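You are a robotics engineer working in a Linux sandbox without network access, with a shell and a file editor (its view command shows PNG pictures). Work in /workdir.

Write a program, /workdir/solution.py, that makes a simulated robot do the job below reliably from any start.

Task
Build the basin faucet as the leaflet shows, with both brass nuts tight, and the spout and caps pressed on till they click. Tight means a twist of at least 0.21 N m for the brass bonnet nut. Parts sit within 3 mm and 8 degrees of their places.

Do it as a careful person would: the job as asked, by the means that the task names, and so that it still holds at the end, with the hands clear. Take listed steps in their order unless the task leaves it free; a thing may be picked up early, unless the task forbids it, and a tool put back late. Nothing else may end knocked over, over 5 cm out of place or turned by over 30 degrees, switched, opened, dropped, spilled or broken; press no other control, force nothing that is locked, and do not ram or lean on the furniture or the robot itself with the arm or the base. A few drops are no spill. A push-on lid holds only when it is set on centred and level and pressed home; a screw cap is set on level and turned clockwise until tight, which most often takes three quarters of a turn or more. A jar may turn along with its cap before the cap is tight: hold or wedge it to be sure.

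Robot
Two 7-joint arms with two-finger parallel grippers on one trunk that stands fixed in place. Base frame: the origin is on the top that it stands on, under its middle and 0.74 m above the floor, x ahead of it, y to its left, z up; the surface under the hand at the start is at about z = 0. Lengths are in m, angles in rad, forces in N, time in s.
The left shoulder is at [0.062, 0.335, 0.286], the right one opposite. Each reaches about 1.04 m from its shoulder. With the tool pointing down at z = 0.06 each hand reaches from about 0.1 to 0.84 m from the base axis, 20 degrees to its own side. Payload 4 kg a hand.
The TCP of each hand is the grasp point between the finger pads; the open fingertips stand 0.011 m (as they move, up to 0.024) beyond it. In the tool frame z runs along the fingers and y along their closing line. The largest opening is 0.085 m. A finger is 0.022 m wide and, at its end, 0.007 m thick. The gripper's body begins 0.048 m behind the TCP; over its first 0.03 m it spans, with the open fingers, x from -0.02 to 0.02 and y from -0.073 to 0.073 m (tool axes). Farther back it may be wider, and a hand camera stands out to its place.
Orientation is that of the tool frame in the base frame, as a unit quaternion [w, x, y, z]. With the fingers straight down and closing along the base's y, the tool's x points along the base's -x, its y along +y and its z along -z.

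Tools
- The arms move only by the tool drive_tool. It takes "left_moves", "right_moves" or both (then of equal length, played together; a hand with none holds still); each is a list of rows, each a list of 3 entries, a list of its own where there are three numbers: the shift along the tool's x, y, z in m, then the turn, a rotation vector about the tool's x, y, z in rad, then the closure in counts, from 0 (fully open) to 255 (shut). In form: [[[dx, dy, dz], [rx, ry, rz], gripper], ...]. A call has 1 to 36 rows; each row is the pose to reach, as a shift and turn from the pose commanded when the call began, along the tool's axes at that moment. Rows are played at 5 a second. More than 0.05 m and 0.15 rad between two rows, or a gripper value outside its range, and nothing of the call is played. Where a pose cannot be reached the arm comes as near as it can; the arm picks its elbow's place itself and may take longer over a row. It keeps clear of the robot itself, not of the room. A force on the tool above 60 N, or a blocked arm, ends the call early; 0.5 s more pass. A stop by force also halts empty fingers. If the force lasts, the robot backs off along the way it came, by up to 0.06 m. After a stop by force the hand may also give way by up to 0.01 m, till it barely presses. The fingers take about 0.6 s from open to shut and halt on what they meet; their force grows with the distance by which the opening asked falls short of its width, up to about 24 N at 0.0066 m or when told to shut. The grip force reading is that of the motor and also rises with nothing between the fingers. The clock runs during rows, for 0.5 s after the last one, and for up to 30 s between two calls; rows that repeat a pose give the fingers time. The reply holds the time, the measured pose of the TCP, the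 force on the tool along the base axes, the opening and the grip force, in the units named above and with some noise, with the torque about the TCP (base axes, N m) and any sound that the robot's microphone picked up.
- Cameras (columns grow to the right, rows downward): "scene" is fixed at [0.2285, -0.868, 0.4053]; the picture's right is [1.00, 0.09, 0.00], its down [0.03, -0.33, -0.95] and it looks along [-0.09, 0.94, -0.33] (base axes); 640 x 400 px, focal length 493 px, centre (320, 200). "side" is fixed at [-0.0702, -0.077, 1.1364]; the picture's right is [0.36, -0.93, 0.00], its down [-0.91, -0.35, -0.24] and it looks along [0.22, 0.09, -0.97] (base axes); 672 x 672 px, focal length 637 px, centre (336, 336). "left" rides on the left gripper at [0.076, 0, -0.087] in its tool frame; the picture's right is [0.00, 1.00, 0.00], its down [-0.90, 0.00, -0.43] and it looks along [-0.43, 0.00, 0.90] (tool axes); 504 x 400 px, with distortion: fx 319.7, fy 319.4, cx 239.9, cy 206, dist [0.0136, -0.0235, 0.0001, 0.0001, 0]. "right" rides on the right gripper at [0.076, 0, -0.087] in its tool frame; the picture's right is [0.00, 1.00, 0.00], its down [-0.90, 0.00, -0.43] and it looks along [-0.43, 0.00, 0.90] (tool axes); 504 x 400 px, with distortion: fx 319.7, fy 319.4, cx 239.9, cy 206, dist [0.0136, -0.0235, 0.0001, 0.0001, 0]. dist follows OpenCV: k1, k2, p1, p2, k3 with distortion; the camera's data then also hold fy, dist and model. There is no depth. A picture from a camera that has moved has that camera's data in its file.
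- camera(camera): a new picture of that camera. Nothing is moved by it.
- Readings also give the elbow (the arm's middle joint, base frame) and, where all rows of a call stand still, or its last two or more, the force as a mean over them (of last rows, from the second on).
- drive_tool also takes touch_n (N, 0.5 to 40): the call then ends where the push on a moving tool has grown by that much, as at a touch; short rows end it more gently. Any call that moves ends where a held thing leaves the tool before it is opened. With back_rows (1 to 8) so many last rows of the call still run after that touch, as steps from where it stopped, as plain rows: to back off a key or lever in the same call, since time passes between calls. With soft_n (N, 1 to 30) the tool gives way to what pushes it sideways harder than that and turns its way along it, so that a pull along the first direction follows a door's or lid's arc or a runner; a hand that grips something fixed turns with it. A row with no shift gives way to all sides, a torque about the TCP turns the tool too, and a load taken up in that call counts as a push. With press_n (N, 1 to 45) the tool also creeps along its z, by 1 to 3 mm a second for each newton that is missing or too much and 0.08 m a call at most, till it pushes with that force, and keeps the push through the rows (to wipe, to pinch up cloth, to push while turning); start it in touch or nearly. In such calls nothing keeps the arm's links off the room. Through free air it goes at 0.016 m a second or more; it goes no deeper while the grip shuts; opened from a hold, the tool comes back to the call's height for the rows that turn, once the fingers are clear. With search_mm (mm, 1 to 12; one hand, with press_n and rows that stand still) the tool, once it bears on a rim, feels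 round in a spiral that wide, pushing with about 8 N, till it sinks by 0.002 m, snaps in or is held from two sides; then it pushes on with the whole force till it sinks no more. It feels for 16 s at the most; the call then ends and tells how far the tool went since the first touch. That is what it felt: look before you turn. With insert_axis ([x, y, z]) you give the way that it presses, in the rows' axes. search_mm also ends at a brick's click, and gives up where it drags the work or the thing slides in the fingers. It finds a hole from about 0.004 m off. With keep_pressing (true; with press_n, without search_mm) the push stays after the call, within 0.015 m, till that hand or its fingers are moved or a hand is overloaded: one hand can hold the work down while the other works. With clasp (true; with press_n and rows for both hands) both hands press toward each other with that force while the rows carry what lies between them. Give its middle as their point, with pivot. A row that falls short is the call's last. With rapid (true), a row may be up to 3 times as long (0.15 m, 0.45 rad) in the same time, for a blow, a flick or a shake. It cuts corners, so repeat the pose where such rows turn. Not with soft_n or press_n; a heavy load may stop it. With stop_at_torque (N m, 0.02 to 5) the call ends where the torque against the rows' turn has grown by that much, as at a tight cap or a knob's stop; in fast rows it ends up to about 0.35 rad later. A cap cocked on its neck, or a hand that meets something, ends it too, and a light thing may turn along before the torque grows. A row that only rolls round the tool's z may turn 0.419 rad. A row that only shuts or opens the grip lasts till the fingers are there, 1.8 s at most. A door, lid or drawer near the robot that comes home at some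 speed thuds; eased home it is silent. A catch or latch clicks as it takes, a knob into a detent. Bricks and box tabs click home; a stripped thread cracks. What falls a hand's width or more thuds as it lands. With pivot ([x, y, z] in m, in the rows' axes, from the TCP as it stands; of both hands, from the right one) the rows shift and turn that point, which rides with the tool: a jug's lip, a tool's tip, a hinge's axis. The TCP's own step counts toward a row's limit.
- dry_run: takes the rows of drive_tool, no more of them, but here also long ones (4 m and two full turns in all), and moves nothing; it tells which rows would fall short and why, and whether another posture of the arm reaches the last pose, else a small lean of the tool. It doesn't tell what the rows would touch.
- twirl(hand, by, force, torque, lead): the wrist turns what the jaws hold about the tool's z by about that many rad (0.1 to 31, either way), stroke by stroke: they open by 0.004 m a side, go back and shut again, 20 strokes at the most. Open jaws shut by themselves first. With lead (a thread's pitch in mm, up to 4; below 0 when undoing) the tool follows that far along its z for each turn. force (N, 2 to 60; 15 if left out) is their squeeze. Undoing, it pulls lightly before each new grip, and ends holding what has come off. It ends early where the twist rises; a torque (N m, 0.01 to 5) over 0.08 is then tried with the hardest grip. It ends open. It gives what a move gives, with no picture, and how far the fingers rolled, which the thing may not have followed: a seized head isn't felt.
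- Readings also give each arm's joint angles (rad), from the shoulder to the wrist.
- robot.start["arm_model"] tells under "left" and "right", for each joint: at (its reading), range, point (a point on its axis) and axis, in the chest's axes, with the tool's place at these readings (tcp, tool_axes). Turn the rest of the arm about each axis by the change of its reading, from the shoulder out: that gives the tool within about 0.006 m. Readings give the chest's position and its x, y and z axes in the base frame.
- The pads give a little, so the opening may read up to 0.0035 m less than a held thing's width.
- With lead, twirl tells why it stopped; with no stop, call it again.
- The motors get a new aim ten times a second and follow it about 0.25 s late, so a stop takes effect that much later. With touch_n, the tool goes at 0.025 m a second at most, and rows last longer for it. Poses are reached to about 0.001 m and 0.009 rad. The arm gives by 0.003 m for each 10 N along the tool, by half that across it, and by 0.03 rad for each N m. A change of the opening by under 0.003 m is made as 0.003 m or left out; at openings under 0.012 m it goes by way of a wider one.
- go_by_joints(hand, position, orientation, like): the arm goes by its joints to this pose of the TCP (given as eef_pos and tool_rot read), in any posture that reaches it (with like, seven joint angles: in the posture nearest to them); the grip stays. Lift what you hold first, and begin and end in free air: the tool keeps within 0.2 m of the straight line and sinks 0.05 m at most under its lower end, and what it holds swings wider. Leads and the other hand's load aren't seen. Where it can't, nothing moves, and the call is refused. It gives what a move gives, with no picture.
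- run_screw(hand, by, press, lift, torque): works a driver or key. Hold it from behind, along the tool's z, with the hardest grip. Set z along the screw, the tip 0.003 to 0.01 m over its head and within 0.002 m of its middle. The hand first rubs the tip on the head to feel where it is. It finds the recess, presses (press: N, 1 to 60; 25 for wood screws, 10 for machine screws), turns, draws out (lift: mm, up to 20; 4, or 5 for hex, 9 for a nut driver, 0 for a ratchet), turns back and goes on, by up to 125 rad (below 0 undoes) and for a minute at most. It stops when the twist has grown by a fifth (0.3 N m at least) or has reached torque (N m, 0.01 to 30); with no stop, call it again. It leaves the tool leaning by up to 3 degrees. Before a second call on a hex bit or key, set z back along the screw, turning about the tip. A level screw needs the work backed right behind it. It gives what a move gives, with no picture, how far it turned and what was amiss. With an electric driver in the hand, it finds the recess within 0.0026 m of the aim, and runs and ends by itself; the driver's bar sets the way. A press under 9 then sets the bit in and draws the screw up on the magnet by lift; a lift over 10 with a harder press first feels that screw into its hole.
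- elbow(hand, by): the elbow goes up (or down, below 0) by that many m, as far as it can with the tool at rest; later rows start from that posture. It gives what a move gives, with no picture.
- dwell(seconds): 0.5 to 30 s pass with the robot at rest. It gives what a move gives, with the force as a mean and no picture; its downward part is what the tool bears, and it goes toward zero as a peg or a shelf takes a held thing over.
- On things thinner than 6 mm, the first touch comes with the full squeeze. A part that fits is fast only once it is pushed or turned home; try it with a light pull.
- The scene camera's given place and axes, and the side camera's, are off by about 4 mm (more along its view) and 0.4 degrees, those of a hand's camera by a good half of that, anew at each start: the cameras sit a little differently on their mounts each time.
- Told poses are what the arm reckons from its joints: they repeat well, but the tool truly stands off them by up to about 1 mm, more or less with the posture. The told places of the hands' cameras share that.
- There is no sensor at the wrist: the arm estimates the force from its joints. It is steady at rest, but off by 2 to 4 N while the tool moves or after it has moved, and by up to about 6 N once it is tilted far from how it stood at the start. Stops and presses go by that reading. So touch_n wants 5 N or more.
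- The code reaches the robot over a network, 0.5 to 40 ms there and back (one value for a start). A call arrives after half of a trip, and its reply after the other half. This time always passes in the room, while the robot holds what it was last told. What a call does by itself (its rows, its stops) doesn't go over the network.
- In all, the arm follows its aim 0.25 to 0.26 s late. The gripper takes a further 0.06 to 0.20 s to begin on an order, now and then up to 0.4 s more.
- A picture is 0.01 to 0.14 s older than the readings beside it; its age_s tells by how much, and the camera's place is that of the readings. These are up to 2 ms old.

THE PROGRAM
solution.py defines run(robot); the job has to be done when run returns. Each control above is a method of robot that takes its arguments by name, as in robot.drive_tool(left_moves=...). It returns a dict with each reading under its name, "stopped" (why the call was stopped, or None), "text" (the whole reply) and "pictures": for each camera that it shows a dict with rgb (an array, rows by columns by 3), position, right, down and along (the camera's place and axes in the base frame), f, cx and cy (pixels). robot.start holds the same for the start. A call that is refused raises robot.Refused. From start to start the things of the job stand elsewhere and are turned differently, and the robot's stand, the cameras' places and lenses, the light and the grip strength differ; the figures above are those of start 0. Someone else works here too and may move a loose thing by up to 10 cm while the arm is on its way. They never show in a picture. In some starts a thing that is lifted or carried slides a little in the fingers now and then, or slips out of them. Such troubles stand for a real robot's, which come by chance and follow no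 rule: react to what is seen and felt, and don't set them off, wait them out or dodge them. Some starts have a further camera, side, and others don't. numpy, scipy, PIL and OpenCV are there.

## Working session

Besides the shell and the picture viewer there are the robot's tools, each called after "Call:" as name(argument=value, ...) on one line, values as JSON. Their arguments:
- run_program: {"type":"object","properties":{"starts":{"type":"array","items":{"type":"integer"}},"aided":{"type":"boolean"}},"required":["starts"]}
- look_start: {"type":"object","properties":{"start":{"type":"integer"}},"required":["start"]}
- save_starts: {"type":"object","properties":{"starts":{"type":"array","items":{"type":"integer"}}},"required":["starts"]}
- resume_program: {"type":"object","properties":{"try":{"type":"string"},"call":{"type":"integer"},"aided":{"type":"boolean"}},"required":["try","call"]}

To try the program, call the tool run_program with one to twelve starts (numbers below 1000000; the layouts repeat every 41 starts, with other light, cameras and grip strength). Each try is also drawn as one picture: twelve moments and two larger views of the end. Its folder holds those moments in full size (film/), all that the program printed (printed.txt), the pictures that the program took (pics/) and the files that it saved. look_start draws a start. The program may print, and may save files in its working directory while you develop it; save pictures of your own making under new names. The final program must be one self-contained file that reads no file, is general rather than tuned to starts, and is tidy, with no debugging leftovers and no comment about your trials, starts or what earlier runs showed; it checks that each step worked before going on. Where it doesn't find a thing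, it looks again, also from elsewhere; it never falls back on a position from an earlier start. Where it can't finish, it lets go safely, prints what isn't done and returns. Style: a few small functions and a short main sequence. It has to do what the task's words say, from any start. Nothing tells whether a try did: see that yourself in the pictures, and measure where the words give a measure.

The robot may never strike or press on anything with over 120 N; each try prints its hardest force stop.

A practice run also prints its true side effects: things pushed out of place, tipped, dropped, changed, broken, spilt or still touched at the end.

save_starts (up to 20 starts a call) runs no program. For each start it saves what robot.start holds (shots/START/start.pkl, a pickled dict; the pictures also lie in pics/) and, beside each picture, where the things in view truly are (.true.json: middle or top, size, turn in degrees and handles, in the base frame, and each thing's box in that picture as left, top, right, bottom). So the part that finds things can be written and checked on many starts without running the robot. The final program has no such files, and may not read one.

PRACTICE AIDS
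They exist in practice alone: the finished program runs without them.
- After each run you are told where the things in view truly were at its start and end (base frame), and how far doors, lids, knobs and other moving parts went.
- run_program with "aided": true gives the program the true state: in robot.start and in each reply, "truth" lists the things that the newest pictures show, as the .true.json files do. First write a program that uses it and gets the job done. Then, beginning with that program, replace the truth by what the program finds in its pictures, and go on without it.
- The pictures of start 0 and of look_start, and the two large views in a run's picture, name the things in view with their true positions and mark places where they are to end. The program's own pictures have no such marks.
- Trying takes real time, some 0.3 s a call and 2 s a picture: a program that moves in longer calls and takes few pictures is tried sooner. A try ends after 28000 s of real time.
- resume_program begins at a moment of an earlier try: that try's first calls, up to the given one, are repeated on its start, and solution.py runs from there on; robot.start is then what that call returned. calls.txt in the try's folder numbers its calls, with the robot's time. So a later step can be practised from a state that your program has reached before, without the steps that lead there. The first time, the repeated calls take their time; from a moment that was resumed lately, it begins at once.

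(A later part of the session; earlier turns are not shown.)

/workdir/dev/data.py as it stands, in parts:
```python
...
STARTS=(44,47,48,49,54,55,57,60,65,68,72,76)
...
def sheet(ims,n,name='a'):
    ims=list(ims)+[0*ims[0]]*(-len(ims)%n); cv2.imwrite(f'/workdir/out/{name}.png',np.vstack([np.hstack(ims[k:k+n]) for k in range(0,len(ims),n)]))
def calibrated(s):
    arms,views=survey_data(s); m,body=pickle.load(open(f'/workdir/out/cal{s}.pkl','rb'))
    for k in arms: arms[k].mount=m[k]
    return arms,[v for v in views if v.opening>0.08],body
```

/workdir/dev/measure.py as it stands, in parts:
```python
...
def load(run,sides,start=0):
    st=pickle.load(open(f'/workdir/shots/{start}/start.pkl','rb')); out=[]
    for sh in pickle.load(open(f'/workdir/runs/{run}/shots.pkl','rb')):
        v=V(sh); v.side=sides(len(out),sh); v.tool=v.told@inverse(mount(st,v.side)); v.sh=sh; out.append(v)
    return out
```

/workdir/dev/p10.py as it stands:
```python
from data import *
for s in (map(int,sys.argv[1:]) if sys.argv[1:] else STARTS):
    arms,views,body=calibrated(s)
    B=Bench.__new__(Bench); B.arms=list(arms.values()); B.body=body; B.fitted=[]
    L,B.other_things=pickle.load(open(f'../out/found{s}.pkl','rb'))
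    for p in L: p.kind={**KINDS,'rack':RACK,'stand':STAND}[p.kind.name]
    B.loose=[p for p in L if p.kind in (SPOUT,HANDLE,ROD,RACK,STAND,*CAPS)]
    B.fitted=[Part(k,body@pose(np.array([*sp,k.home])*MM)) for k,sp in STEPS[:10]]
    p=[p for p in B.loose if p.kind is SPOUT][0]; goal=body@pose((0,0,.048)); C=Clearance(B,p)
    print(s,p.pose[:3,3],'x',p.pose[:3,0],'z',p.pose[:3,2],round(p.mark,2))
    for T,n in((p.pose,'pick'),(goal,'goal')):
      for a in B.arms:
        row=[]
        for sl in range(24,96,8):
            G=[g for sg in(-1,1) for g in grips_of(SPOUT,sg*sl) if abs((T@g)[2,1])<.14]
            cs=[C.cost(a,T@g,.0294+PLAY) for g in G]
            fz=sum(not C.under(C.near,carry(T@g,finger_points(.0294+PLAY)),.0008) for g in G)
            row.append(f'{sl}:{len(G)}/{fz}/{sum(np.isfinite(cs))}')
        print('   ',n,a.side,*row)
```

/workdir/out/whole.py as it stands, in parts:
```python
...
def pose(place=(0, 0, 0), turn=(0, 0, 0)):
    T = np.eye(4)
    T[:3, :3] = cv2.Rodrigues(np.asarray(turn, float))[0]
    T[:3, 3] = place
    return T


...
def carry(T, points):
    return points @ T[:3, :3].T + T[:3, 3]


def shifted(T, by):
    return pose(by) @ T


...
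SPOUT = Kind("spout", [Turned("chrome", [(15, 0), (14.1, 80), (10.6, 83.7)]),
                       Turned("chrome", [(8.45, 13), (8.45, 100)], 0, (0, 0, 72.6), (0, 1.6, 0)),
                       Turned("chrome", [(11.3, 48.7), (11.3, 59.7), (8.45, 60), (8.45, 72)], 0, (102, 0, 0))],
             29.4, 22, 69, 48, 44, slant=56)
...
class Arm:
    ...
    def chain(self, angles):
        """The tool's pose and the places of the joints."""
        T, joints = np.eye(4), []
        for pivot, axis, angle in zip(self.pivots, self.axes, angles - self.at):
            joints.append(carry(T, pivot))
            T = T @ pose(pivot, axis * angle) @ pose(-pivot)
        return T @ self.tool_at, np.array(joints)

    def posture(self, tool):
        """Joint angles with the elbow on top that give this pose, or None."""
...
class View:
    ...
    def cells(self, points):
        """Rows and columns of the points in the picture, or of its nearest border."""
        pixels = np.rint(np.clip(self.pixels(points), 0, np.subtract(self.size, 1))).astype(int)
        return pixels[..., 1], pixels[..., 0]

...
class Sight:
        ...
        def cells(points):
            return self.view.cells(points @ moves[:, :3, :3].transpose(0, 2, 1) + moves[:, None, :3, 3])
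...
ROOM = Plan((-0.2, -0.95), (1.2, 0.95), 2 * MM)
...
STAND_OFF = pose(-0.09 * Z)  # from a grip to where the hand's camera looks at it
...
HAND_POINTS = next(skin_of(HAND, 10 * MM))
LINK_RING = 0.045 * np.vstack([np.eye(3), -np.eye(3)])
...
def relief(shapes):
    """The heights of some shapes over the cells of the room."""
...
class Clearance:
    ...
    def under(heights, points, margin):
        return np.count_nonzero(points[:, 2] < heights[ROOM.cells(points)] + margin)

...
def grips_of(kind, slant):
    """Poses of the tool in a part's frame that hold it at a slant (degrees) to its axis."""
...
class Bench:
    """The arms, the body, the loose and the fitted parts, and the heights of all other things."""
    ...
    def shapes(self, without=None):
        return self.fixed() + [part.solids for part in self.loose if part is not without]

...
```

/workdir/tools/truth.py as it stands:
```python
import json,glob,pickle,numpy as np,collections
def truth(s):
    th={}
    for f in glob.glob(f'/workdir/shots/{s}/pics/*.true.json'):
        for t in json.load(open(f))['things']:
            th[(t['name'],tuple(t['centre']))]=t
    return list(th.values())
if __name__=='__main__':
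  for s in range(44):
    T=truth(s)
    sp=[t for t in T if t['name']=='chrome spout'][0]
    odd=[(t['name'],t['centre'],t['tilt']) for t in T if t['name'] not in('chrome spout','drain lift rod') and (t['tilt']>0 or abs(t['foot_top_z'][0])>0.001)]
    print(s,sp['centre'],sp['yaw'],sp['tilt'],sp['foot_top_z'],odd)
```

```bash
cd /workdir/dev && cat >> p10.py <<'E'
    for a in B.arms:
      for sl in (48,56):
        for g in [g for sg in(-1,1) for g in grips_of(SPOUT,sg*sl) if abs((p.pose@g)[2,1])<.14 and (p.pose@g)[2,2]<0]:
            tool=p.pose@g; r=[]
            for T in (tool, tool @ STAND_OFF, shifted(tool, 0.1 * Z)):
                q=a.posture(T)
                if q is None: r.append('noIK'); continue
                t,j=a.chain(q); links=(np.linspace(j[3], j[5], 9)[:, None] + LINK_RING).reshape(-1, 3)
                P=carry(t,HAND_POINTS); bad=P[:,2]<C.far[ROOM.cells(P)]+.008
                r.append(f'h{bad.sum()} l{C.under(C.far,links,.008)}'+(f' {P[bad].mean(0)} {C.far[ROOM.cells(P[bad])].max():.2f}' if bad.any() else ''))
            print('      ',a.side,sl,r)
E
python p10.py 47 48 54 55 60 65 76 | grep -v "pick\|goal"; cat > p11.py <<'E'
from data import *
ims=[]
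for s in (map(int,sys.argv[1:]) if sys.argv[1:] else STARTS):
    arms,views,body=calibrated(s)
    B=Bench.__new__(Bench); B.arms=list(arms.values()); B.body=body; B.fitted=[]
    B.loose,B.other_things=pickle.load(open(f'../out/found{s}.pkl','rb'))
    h=B.other_things; r=relief(B.shapes())
    im=cv2.applyColorMap(np.uint8(np.clip(h/.3,0,1)*255),cv2.COLORMAP_JET); im[h==0]=255; im[(r>0)&(h==0)]=120
    im=cv2.resize(im[::-1,::-1][100:,75:-75],None,fx=.6,fy=.6,interpolation=cv2.INTER_NEAREST); cv2.putText(im,str(s),(5,20),0,.6,(255,255,255),2); ims.append(im)
sheet(ims,3)
E
python p11.py
```

```text
47 [ 0.425 -0.313  0.014] x [ 0.454 -0.889  0.058] z [-0.887 -0.444  0.13 ] 0.29
       left 48 ['noIK', 'noIK', 'noIK']
       left 48 ['noIK', 'noIK', 'noIK']
       left 56 ['noIK', 'noIK', 'noIK']
       left 56 ['noIK', 'noIK', 'noIK']
       right 48 ['noIK', 'noIK', 'noIK']
       right 48 ['noIK', 'noIK', 'noIK']
       right 56 ['noIK', 'noIK', 'noIK']
       right 56 ['noIK', 'noIK', 'noIK']
48 [ 0.531 -0.371  0.017] x [-0.996  0.086  0.009] z [0.087 0.996 0.025] 0.36
       left 48 ['h18 l0 [ 0.578 -0.183  0.154] 0.18', 'h34 l0 [ 0.569 -0.175  0.137] 0.18', 'h0 l0']
       left 48 ['h123 l0 [ 0.568 -0.183  0.096] 0.19', 'h118 l0 [ 0.579 -0.152  0.14 ] 0.19', 'h5 l0 [ 0.595 -0.184  0.184] 0.19']
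       left 56 ['h0 l0', 'h4 l0 [ 0.566 -0.184  0.14 ] 0.14', 'h0 l0']
       left 56 ['h50 l0 [ 0.571 -0.188  0.106] 0.18', 'h42 l0 [ 0.583 -0.164  0.157] 0.19', 'h0 l0']
       right 48 ['h17 l0 [ 0.578 -0.182  0.153] 0.18', 'h34 l0 [ 0.569 -0.175  0.137] 0.18', 'h0 l0']
       right 48 ['h122 l0 [ 0.568 -0.183  0.095] 0.19', 'h121 l0 [ 0.579 -0.152  0.14 ] 0.19', 'h5 l0 [ 0.595 -0.184  0.184] 0.19']
       right 56 ['h0 l0', 'h4 l0 [ 0.566 -0.184  0.14 ] 0.14', 'h0 l0']
       right 56 ['h49 l0 [ 0.572 -0.188  0.107] 0.18', 'h43 l0 [ 0.582 -0.164  0.156] 0.19', 'h0 l0']
54 [0.373 0.332 0.013] x [ 0.168 -0.981  0.093] z [-0.986 -0.166  0.025] 0.43
       left 48 ['noIK', 'noIK', 'noIK']
       left 48 ['noIK', 'noIK', 'noIK']
       left 56 ['noIK', 'noIK', 'noIK']
       left 56 ['noIK', 'noIK', 'noIK']
       right 48 ['h20 l2 [0.114 0.322 0.218] 0.35', 'h179 l6 [0.086 0.321 0.282] 0.35', 'h20 l0 [0.114 0.322 0.318] 0.35']
       right 48 ['h20 l2 [0.114 0.32  0.218] 0.35', 'h218 l6 [0.09  0.323 0.261] 0.35', 'h20 l0 [0.114 0.32  0.318] 0.35']
       right 56 ['h0 l1', 'h66 l1 [0.105 0.326 0.316] 0.35', 'h0 l0']
       right 56 ['h0 l1', 'h68 l1 [0.105 0.326 0.315] 0.35', 'h0 l0']
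55 [0.412 0.209 0.014] x [-0.901  0.433 -0.008] z [ 0.434  0.901 -0.014] 0.45
       left 48 ['h124 l15 [0.505 0.436 0.212] 2.00', 'h311 l29 [0.523 0.463 0.253] 2.00', 'h41 l5 [0.504 0.435 0.284] 2.00']
       left 48 ['h130 l15 [0.503 0.436 0.207] 2.00', 'h512 l29 [0.518 0.454 0.213] 2.00', 'h47 l5 [0.5   0.433 0.274] 2.00']
       left 56 ['h39 l1 [0.494 0.426 0.238] 0.29', 'h132 l7 [0.509 0.448 0.279] 2.00', 'h0 l0']
       left 56 ['h40 l1 [0.494 0.425 0.239] 0.29', 'h237 l7 [0.503 0.441 0.235] 2.00', 'h0 l0']
       right 48 ['noIK', 'noIK', 'noIK']
       right 48 ['noIK', 'noIK', 'noIK']
       right 56 ['noIK', 'noIK', 'noIK']
       right 56 ['noIK', 'noIK', 'noIK']
60 [ 0.407 -0.474  0.027] x [ 0.422  0.901 -0.099] z [ 0.884 -0.433 -0.177] 0.36
       left 48 ['noIK', 'noIK', 'noIK']
       left 48 ['noIK', 'noIK', 'noIK']
       left 56 ['noIK', 'noIK', 'noIK']
       left 56 ['noIK', 'noIK', 'noIK']
       right 48 ['noIK', 'noIK', 'noIK']
       right 48 ['h12 l0 [ 0.553 -0.544  0.004] 0.00', 'noIK', 'noIK']
       right 56 ['noIK', 'noIK', 'noIK']
       right 56 ['h2 l0 [ 0.476 -0.489  0.083] 0.08', 'noIK', 'h0 l0']
65 [ 0.477 -0.29   0.024] x [-0.342  0.94  -0.013] z [ 0.933  0.338 -0.121] 0.38
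       left 48 ['noIK', 'noIK', 'noIK']
       left 48 ['noIK', 'noIK', 'noIK']
       left 56 ['noIK', 'noIK', 'noIK']
       left 56 ['noIK', 'noIK', 'noIK']
       right 48 ['h0 l0', 'noIK', 'noIK']
       right 48 ['h2 l0 [ 0.629 -0.225  0.008] 0.00', 'noIK', 'noIK']
       right 56 ['h4 l0 [ 0.533 -0.253  0.085] 0.11', 'noIK', 'h0 l0']
       right 56 ['h4 l0 [ 0.533 -0.253  0.085] 0.11', 'noIK', 'h0 l0']
76 [ 0.183 -0.187  0.015] x [-0.996  0.073 -0.051] z [0.065 0.988 0.139] 0.43
       left 48 ['h16 l0 [ 0.211 -0.103  0.072] 0.07', 'h0 l0', 'h0 l0']
       left 48 ['noIK', 'h0 l0', 'h0 l0']
       left 56 ['h8 l0 [ 0.211 -0.108  0.076] 0.07', 'h0 l0', 'h0 l0']
       left 56 ['h8 l0 [ 0.211 -0.108  0.076] 0.07', 'h0 l0', 'h0 l0']
       right 48 ['noIK', 'noIK', 'noIK']
       right 48 ['h16 l0 [ 0.212 -0.103  0.072] 0.07', 'h0 l0', 'h0 l0']
       right 56 ['noIK', 'noIK', 'h0 l0']
       right 56 ['h8 l0 [ 0.211 -0.108  0.076] 0.07', 'h0 l0', 'h0 l0']
```

```bash
cd /workdir/dev && grep -l -i "hand" e*.py; cat e7.py | head -80; cat lib0.py | head -120
```

```text
e2.py
e5.py
e6.py
e7.py
def run(robot):
    robot.start.setdefault('arm_model',pickle.load(open('/workdir/shots/0/start.pkl','rb'))['arm_model']) if 'arm_model' not in robot.start else 0
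    a=Arm(robot,'left')
    for tq in (0.3,0.3,0.3,0.4,0.55,0.8,1.2):
        r=a.read(robot.twirl(hand=a.side,by=12,force=20,torque=tq,lead=1.5)); rep(a,r,'twirl %.2f'%tq); tr(a,'nut'); log({k:v for k,v in r.items() if not k.startswith(('left','right','chest','text','truth'))})
import numpy as np, cv2, pickle, time
from scipy.spatial.transform import Rotation as Rot

def quat_to_mat(q): return Rot.from_quat([q[1],q[2],q[3],q[0]]).as_matrix()
def mat_to_quat(R):
    x,y,z,w=Rot.from_matrix(R).as_quat(); return [w,x,y,z]
def rz(a): return Rot.from_rotvec([0,0,a]).as_matrix()
def unit(v): v=np.asarray(v,float); return v/np.linalg.norm(v)
DOWN=np.diag([-1.,1,-1])
def down(yaw): return rz(yaw)@DOWN
CAM_P=np.array([0.076,0,-0.087])
CAM_R=np.array([[0,1,0],[-0.9023,0,-0.4312],[-0.4312,0,0.9023]]).T   # columns right, down, along
def cam_pose(eye,target,right):
    al=unit(np.asarray(target)-eye); r=np.asarray(right,float); r=unit(r-al*(r@al)); d=np.cross(al,r)
    R=np.column_stack([r,d,al])@CAM_R.T
    R=Rot.from_matrix(R).as_matrix()
    return np.asarray(eye)-R@CAM_P,R
SHOTS=[]
class Arm:
    def __init__(s,robot,side):
        s.robot=robot; s.side=side; s.grip=0; s.read(robot.start)
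    def read(s,r):
        s.r=r; s.p=np.array(r[s.side+'_eef_pos']); s.R=quat_to_mat(r[s.side+'_tool_rot'])
        s.f=np.array(r[s.side+'_force']); s.t=np.array(r[s.side+'_torque']); s.open=r[s.side+'_opening']; s.q=np.array(r[s.side+'_joint angles'])
        return r
    def rows(s,p,R,step=0.04,astep=0.13,grip=None):
        d=s.R.T@(np.asarray(p)-s.p); w=Rot.from_matrix(s.R.T@R).as_rotvec()
        n=max(1,int(np.ceil(max(np.linalg.norm(d)/step,np.linalg.norm(w)/astep))))
        g=s.grip if grip is None else grip
        return [[(d*k/n).tolist(),(w*k/n).tolist(),g] for k in range(1,n+1)]
    def drive(s,rows,**kw):
        r=s.robot.drive_tool(**{s.side+'_moves':rows},**kw); s.grip=rows[-1][2]; return s.read(r)
    def move(s,p,R=None,step=0.04,astep=0.13,grip=None,**kw):
        R=s.R if R is None else R
        while True:
            rows=s.rows(p,R,step,astep,grip)
            r=s.drive(rows[:36],**kw)
            if len(rows)<=36 or r['stopped']: return r
    def fingers(s,g,n=1): return s.drive([[[0,0,0],[0,0,0],g]]*n)
    def joints(s,p,R,like=None):
        kw={} if like is None else {'like':list(map(float,like))}
        return s.read(s.robot.go_by_joints(hand=s.side,position=list(map(float,p)),orientation=mat_to_quat(R),**kw))
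    def look(s,tag='',cam=None):
        r=s.robot.camera(camera=cam or s.side)
        pic=r['pictures'][cam or s.side]
        SHOTS.append(dict(tag=tag,pic=dict(pic),p=s.p,R=s.R,open=s.open,truth=r.get('truth')))
        return pic
def save():
    pickle.dump(SHOTS,open('shots.pkl','wb'))
def say(a,r,tag=''):
    print(tag,'t',r['clock'],'p',a.p,'f',a.f,'tq',a.t,'open',a.open,'stop',r['stopped'])

class Kin:
    def __init__(s,start,side):
        m=start['arm_model'][side]; o=np.array(start['chest position'])
        s.at=np.array(m['at']); s.lim=np.array(m['range']); s.pt=np.array(m['point'])+o
        s.ax=np.array([unit(a) for a in m['axis']]); s.tcp=np.array(m['tcp'])+o
        s.R0=Rot.from_matrix(np.array(m['tool_axes']).T).as_matrix()
    def fk(s,q):
        R=np.eye(3); t=np.zeros(3); P=[];A=[]
        Rs=Rot.from_rotvec(s.ax*(q-s.at)[:,None]).as_matrix()
        for i in range(7):
            P.append(R@s.pt[i]+t); A.append(R@s.ax[i])
            t=t+R@(s.pt[i]-Rs[i]@s.pt[i]); R=R@Rs[i]
        return R@s.tcp+t,R@s.R0,np.array(P),np.array(A)
    def ik(s,p,R,q3=0.0):
        w=p-0.3095*R[:,2]-s.pt[1]
        az=np.arctan2(w[1],w[0]); d=np.linalg.norm(w); a,b=0.4208,0.3143
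        c=(d*d-a*a-b*b)/(2*a*b)
        if abs(c)>0.999: return None
        q4=np.arccos(c); q2=np.arctan2(np.hypot(w[0],w[1]),w[2])-np.arctan2(b*np.sin(q4),a+b*np.cos(q4))
        q=np.array([az*s.ax[0][2],q2,0,q4,0,0,0])
        _,R1,P,A=s.fk(q)
        # wrist: rotation about A[4],A[5],A[6]
        z=R[:,2]; f=unit(P[5]-P[4]); 
        best=None
        for sg in (1,):
            n=unit(np.cross(f,z))
            q[4]=np.arctan2(np.cross(A[5],n)@A[4],A[5]@n); q[5]=np.arccos(np.clip(f@z,-1,1))
            if abs(q[4])>2.0: q[4]-=np.pi*np.sign(q[4]); q[5]*=-1
            _,R2,_,A2=s.fk(q)
            q[6]=np.arctan2(np.cross(R2[:,0],R[:,0])@A2[6],R2[:,0]@R[:,0])
        for it in range(8):
            p1,R1,P,A=s.fk(q)
            e=np.r_[p-p1,Rot.from_matrix(R@R1.T).as_rotvec()]
            if np.abs(e).max()<2e-4: break
            J=np.vstack([np.cross(A,p1-P).T,A.T]); J[:,2]=0
            q=q+np.clip(J.T@np.linalg.solve(J@J.T+1e-6*np.eye(6),e),-.3,.3)
        else: return None
        q[6]=(q[6]+np.pi)%(2*np.pi)-np.pi
        return q
    def margin(s,q): return np.minimum(q-s.lim[:,0],s.lim[:,1]-q)

def goto(a,p,R):
    k=Kin(a.robot.start,a.side); q=k.ik(np.asarray(p,float),R)
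    if q is None: print('no ik',a.side,p); return a.joints(p,R)
    r=a.joints(p,R,like=q)
    if np.abs(a.q-q).max()>0.2: print('posture differs',np.round(q,2),a.q)
    return r
def count(w): return int(np.clip(round(255*(1-w/0.085)),0,255))

def follow(a,p,R,step=0.045,astep=0.14):
    k=Kin(a.robot.start,a.side); q=k.ik(np.asarray(p,float),R)
    if q is None: print('no ik',a.side,p); return a.r
    path=[k.fk(a.q+(q-a.q)*t)[:2] for t in np.linspace(0,1,200)]
    d=np.array([max(np.linalg.norm(u[0]-v[0])/step,Rot.from_matrix(u[1].T@v[1]).magnitude()/astep) for u,v in zip(path,path[1:])]).cumsum()
    n=int(np.ceil(d[-1]*1.08)); idx=np.searchsorted(d,np.linspace(0,d[-1],n+1)[1:]-1e-9)+1
    way=[path[i] for i in idx[:-1]]+[(np.asarray(p,float),R)]
    t0=a.r['clock']
    while way:
        rows=[]
        while way and len(rows)<36:
            w=Rot.from_matrix(a.R.T@way[0][1]).as_rotvec()
            if np.linalg.norm(w)>2.8: break
            rows.append([(a.R.T@(way.pop(0)[0]-a.p)).tolist(),w.tolist(),a.grip])
        r=a.drive(rows)
    a.move(p,R)
    return r
```

View /workdir/out/a.png

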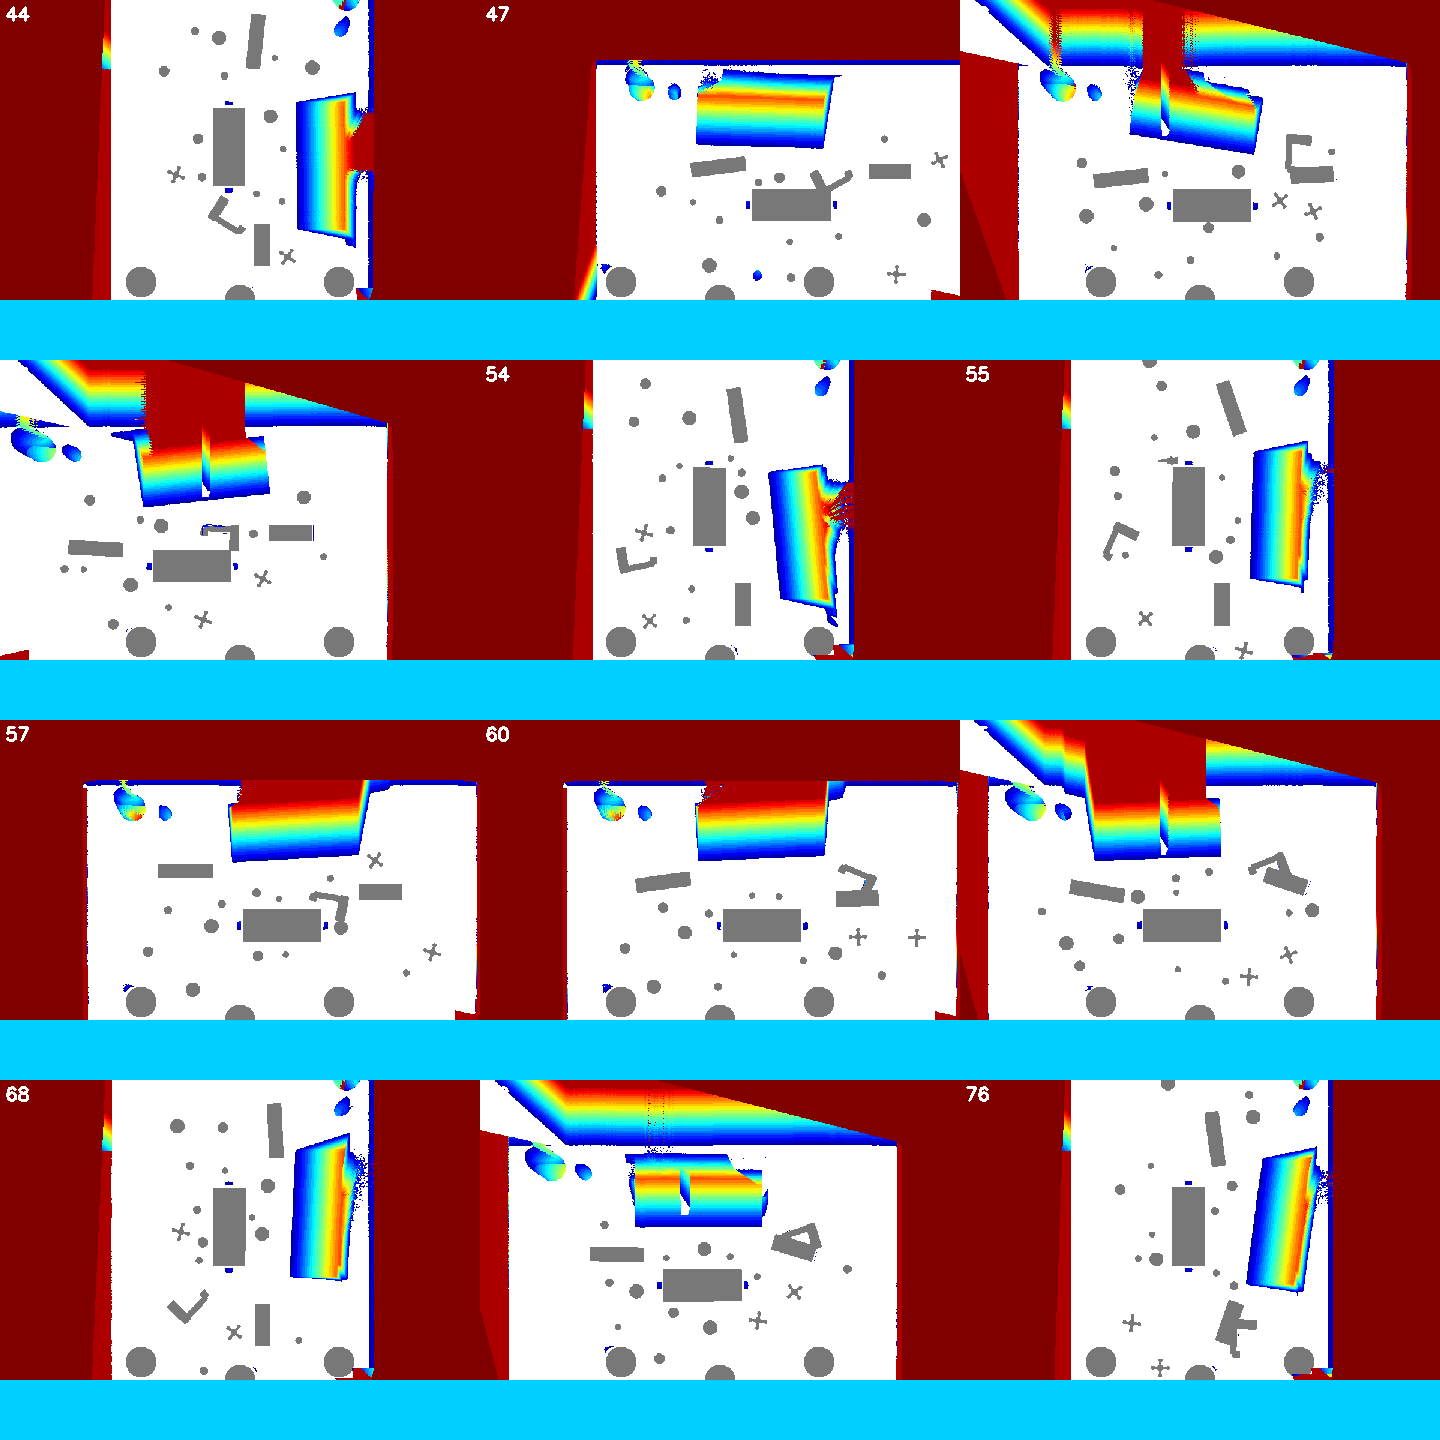

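```bash
cd /workdir/dev && grep -n -i -A28 "spout" e5.py | head -70; grep -n -i -B2 -A25 "hand" e6.py | head -60; ls ../runs/01[1-5]*; cat ../runs/013_start0/calls.txt | tail -30 | cut -c1-200
```

```text
29:        T=S@G; a=Rr; go(a,up(T,.17)); a.fingers(count(0.046)); tr(a,'spout'); mv(a,up(T,.03)); mv(a,T,step=.015); rep(a,a.fingers(255,3),'spout grip'); mv(a,up(T,.2)); rep(a,a.read(robot.dwell(seconds=1)),'spout up'); tr(a,'spout')
30:        S=T4([0.36,0,0.22],rz(np.pi)); go(a,S@G); mv(a,S@G); tr(a,'spout')
31:        G2=T4([0,0,0.08],DOWN); T=S@G2; go(L,up(T,.1)); L.fingers(count(0.046)); tr(L,'spout'); mv(L,T,step=.02); mv(L,T); rep(L,L.fingers(255,3),'take'); tr(L,'spout')
32:        a.fingers(count(0.06),3); a.move(a.p-0.1*a.R[:,2]); tr(L,'spout'); park(a)
33:        a=L; H=np.linalg.inv(G2); T=over(a,H,POST,0.07,[np.pi]); tr(a,'spout'); lower(a,T,H,0.05,tag='spout'); tr(a,'spout')
34:        for n in (10,20,30): press(a,n,'spout'); tr(a,'spout')
35:        letgo(a,0.03,'spout'); a.move(a.p+[0,0,.05])
36-        for xy,y0,v in (((0.4,-0.007),-18,HOT),((0.095,-0.208),-167,COLD)):
37-            a,H=pick(A,xy,0.003,0.03,np.radians(y0+45+np.array([0,90,180,270])))
38-            H=H@T4([0,0,0],rz(np.radians(y0)))
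39-            T=over(a,H,v,0.1,np.radians([0,90,180,-90])); tr(a,'handle'); lower(a,T,H,0.04,tag='handle'); tr(a,'handle')
40-            if foot(a,H)[2]>0.085: search(a,H,tag='handle')
41-            letgo(a,0.03,'handle'); a.move(a.p+[0,0,.05])
42-        for xy,v in (((0.313,-0.198),HOT),((0.292,-0.328),COLD)):
43-            a,H=pick(A,xy,0.003,0.021,ANY)
44-            T=over(a,H,v,0.1,ANY); lower(a,T,H,0.02,tag='cap'); tr(a,'cap')
45-            for n in (10,20): press(a,n,'cap'); tr(a,'cap')
46-            letgo(a,0.021,'cap'); a.move(a.p+[0,0,.05])
47-        a,H=pick(A,(0.428,0.434),0.1,0.014,ANY,z0=0.005); tr(a,'rod')
48-        T=over(a,H,TUBE,0.054,ANY); tr(a,'rod'); lower(a,T,H,0.04,tag='rod')
49-        if foot(a,H)[2]>0.045: search(a,H,tag='rod')
50-        letgo(a,0.014,'rod'); a.move(a.p+[0,0,.05])
51-    finally:
52-        save()
8-            a,H=pick(A,xy,0.003,0.03,np.radians(y0+45+np.array([0,90,180,270])),only='right')
9-            H=H@T4([0,0,0],rz(np.radians(y0)))
10:            T=over(a,H,v,0.1,np.radians([0,90,180,-90])); tr(a,'handle'); lower(a,T,H,0.04,tag='handle'); tr(a,'handle')
11:            if foot(a,H)[2]>0.075: search(a,H,tag='handle')
12:            letgo(a,0.03,'handle'); a.move(a.p+[0,0,.05])
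13-        for xy,v in (((0.313,-0.198),HOT),((0.292,-0.328),COLD)):
14-            a,H=pick(A,xy,0.003,0.021,ANY)
15-            T=over(a,H,v,0.1,ANY); lower(a,T,H,0.02,tag='cap'); tr(a,'cap')
16-            for n in (7,10,14,20): press(a,n,'cap'); tr(a,'cap')
17-            letgo(a,0.021,'cap'); a.move(a.p+[0,0,.05])
18-        a,H=pick(A,(0.428,0.434),0.1,0.014,ANY,z0=0.005); tr(a,'rod')
19-        T=over(a,H,TUBE,0.054,ANY); tr(a,'rod'); lower(a,T,H,0.04,tag='rod')
20-        if foot(a,H)[2]>0.045: search(a,H,tag='rod')
21-        letgo(a,0.014,'rod'); a.move(a.p+[0,0,.05])
22-        for e in ((0.305,0.16,0.33),(0.2,0.16,0.27),(0.42,0.2,0.3)):
23-            goto(a,*cam_pose(np.array(e),[0.305,0.16,0.06],[0,1,0])); tr(a,'end')
24-    finally:
25-        save()
../runs/011_start0:
calls.txt
film
film.png
log.txt
pics
printed.txt
shots.pkl
solution.py

../runs/012_start0:
calls.txt
film
film.png
log.txt
pics
printed.txt
shots.pkl
solution.py

../runs/013_start0:
calls.txt
film
film.png
log.txt
pics
printed.txt
shots.pkl
solution.py

../runs/014_start0:
calls.txt
film
film.png
log.txt
pics
printed.txt
shots.pkl
solution.py

../runs/015_start0:
calls.txt
film
film.png
log.txt
pics
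printed.txt
solution.py
189 462.0 s camera
190 464.3 s drive_tool
191 464.3 s camera
192 465.8 s drive_tool
193 465.9 s camera
194 467.4 s drive_tool
195 467.4 s camera
196 468.9 s drive_tool
197 469.0 s camera
198 470.7 s drive_tool
199 471.6 s drive_tool
200 471.7 s camera
201 472.6 s drive_tool
202 480.6 s go_by_joints
203 481.9 s drive_tool
204 483.2 s drive_tool
205 484.1 s drive_tool
206 484.8 s drive_tool
207 486.4 s drive_tool
208 488.1 s drive_tool
209 490.4 s go_by_joints
210 491.5 s drive_tool
211 492.3 s drive_tool
212 492.3 s camera
213 495.0 s drive_tool
214 495.0 s camera
215 496.4 s drive_tool
216 497.3 s drive_tool
217 497.3 s camera
218 498.2 s drive_tool
```

```bash
cd /workdir && df -h . | tail -1; du -sh runs shots; ls runs/016_start44/pics | head -8; ls -la runs/016_start44/pics | sed -n 5,8p; head -12 runs/016_start44/calls.txt; cat runs/016_start44/pics/$(ls runs/016_start44/pics | grep json | tail -1) | head -c 900; python - <<'E'
import pickle
D=pickle.load(open('runs/013_start0/shots.pkl','rb'))
for x in D[-25:]:
    if x['truth']: print(x['tag'],x['truth'][:2]); break
E
cat tools/truth.py
```

```text
/dev/vda        252G  2.2G   79G   3% /
457M	runs
208M	shots
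000_left.json
000_left.png
000_right.json
000_right.png
000_scene.json
000_scene.png
000_side.json
000_side.png
-rw-r--r-- 1 agent agent 228113 Jan  1  1970 000_left.png
-rw-r--r-- 1 agent agent    273 Jan  1  1970 000_right.json
-rw-r--r-- 1 agent agent 317252 Jan  1  1970 000_right.png
-rw-r--r-- 1 agent agent    200 Jan  1  1970 000_scene.json
1 8.1 s go_by_joints
2 16.8 s go_by_joints
3 17.8 s dwell
4 17.8 s camera
5 19.7 s go_by_joints
6 20.8 s dwell
7 20.8 s camera
8 21.9 s drive_tool
9 22.8 s drive_tool
10 23.8 s dwell
11 23.8 s camera
12 24.9 s drive_tool
{"position": [0.3591, -0.0988, 0.5199], "right": [-0.0005, -1.0, 0.0037], "down": [-0.9741, 0.0014, 0.2262], "along": [-0.2262, -0.0034, -0.9741], "f": 319.7, "cx": 239.9, "cy": 206.0, "fy": 319.4, "dist": [0.0136, -0.0235, 0.0001, 0.0001, 0], "model": "radial", "age_s": 0.055}nut [{'name': 'rubber seat', 'centre': [0.304, 0.239, 0.034], 'size': [0.019, 0.019, 0.008], 'yaw': 74.0, 'tilt': 0, 'foot_top_z': [0.03, 0.038]}, {'name': 'red valve cartridge', 'centre': [0.305, 0.24, 0.069], 'size': [0.025, 0.025, 0.062], 'yaw': 90.0, 'tilt': 0, 'foot_top_z': [0.038, 0.1]}]
import json,glob,pickle,numpy as np,collections
def truth(s):
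    th={}
    for f in glob.glob(f'/workdir/shots/{s}/pics/*.true.json'):
        for t in json.load(open(f))['things']:
            th[(t['name'],tuple(t['centre']))]=t
    return list(th.values())
if __name__=='__main__':
  for s in range(44):
    T=truth(s)
    sp=[t for t in T if t['name']=='chrome spout'][0]
    odd=[(t['name'],t['centre'],t['tilt']) for t in T if t['name'] not in('chrome spout','drain lift rod') and (t['tilt']>0 or abs(t['foot_top_z'][0])>0.001)]
    print(s,sp['centre'],sp['yaw'],sp['tilt'],sp['foot_top_z'],odd)
```

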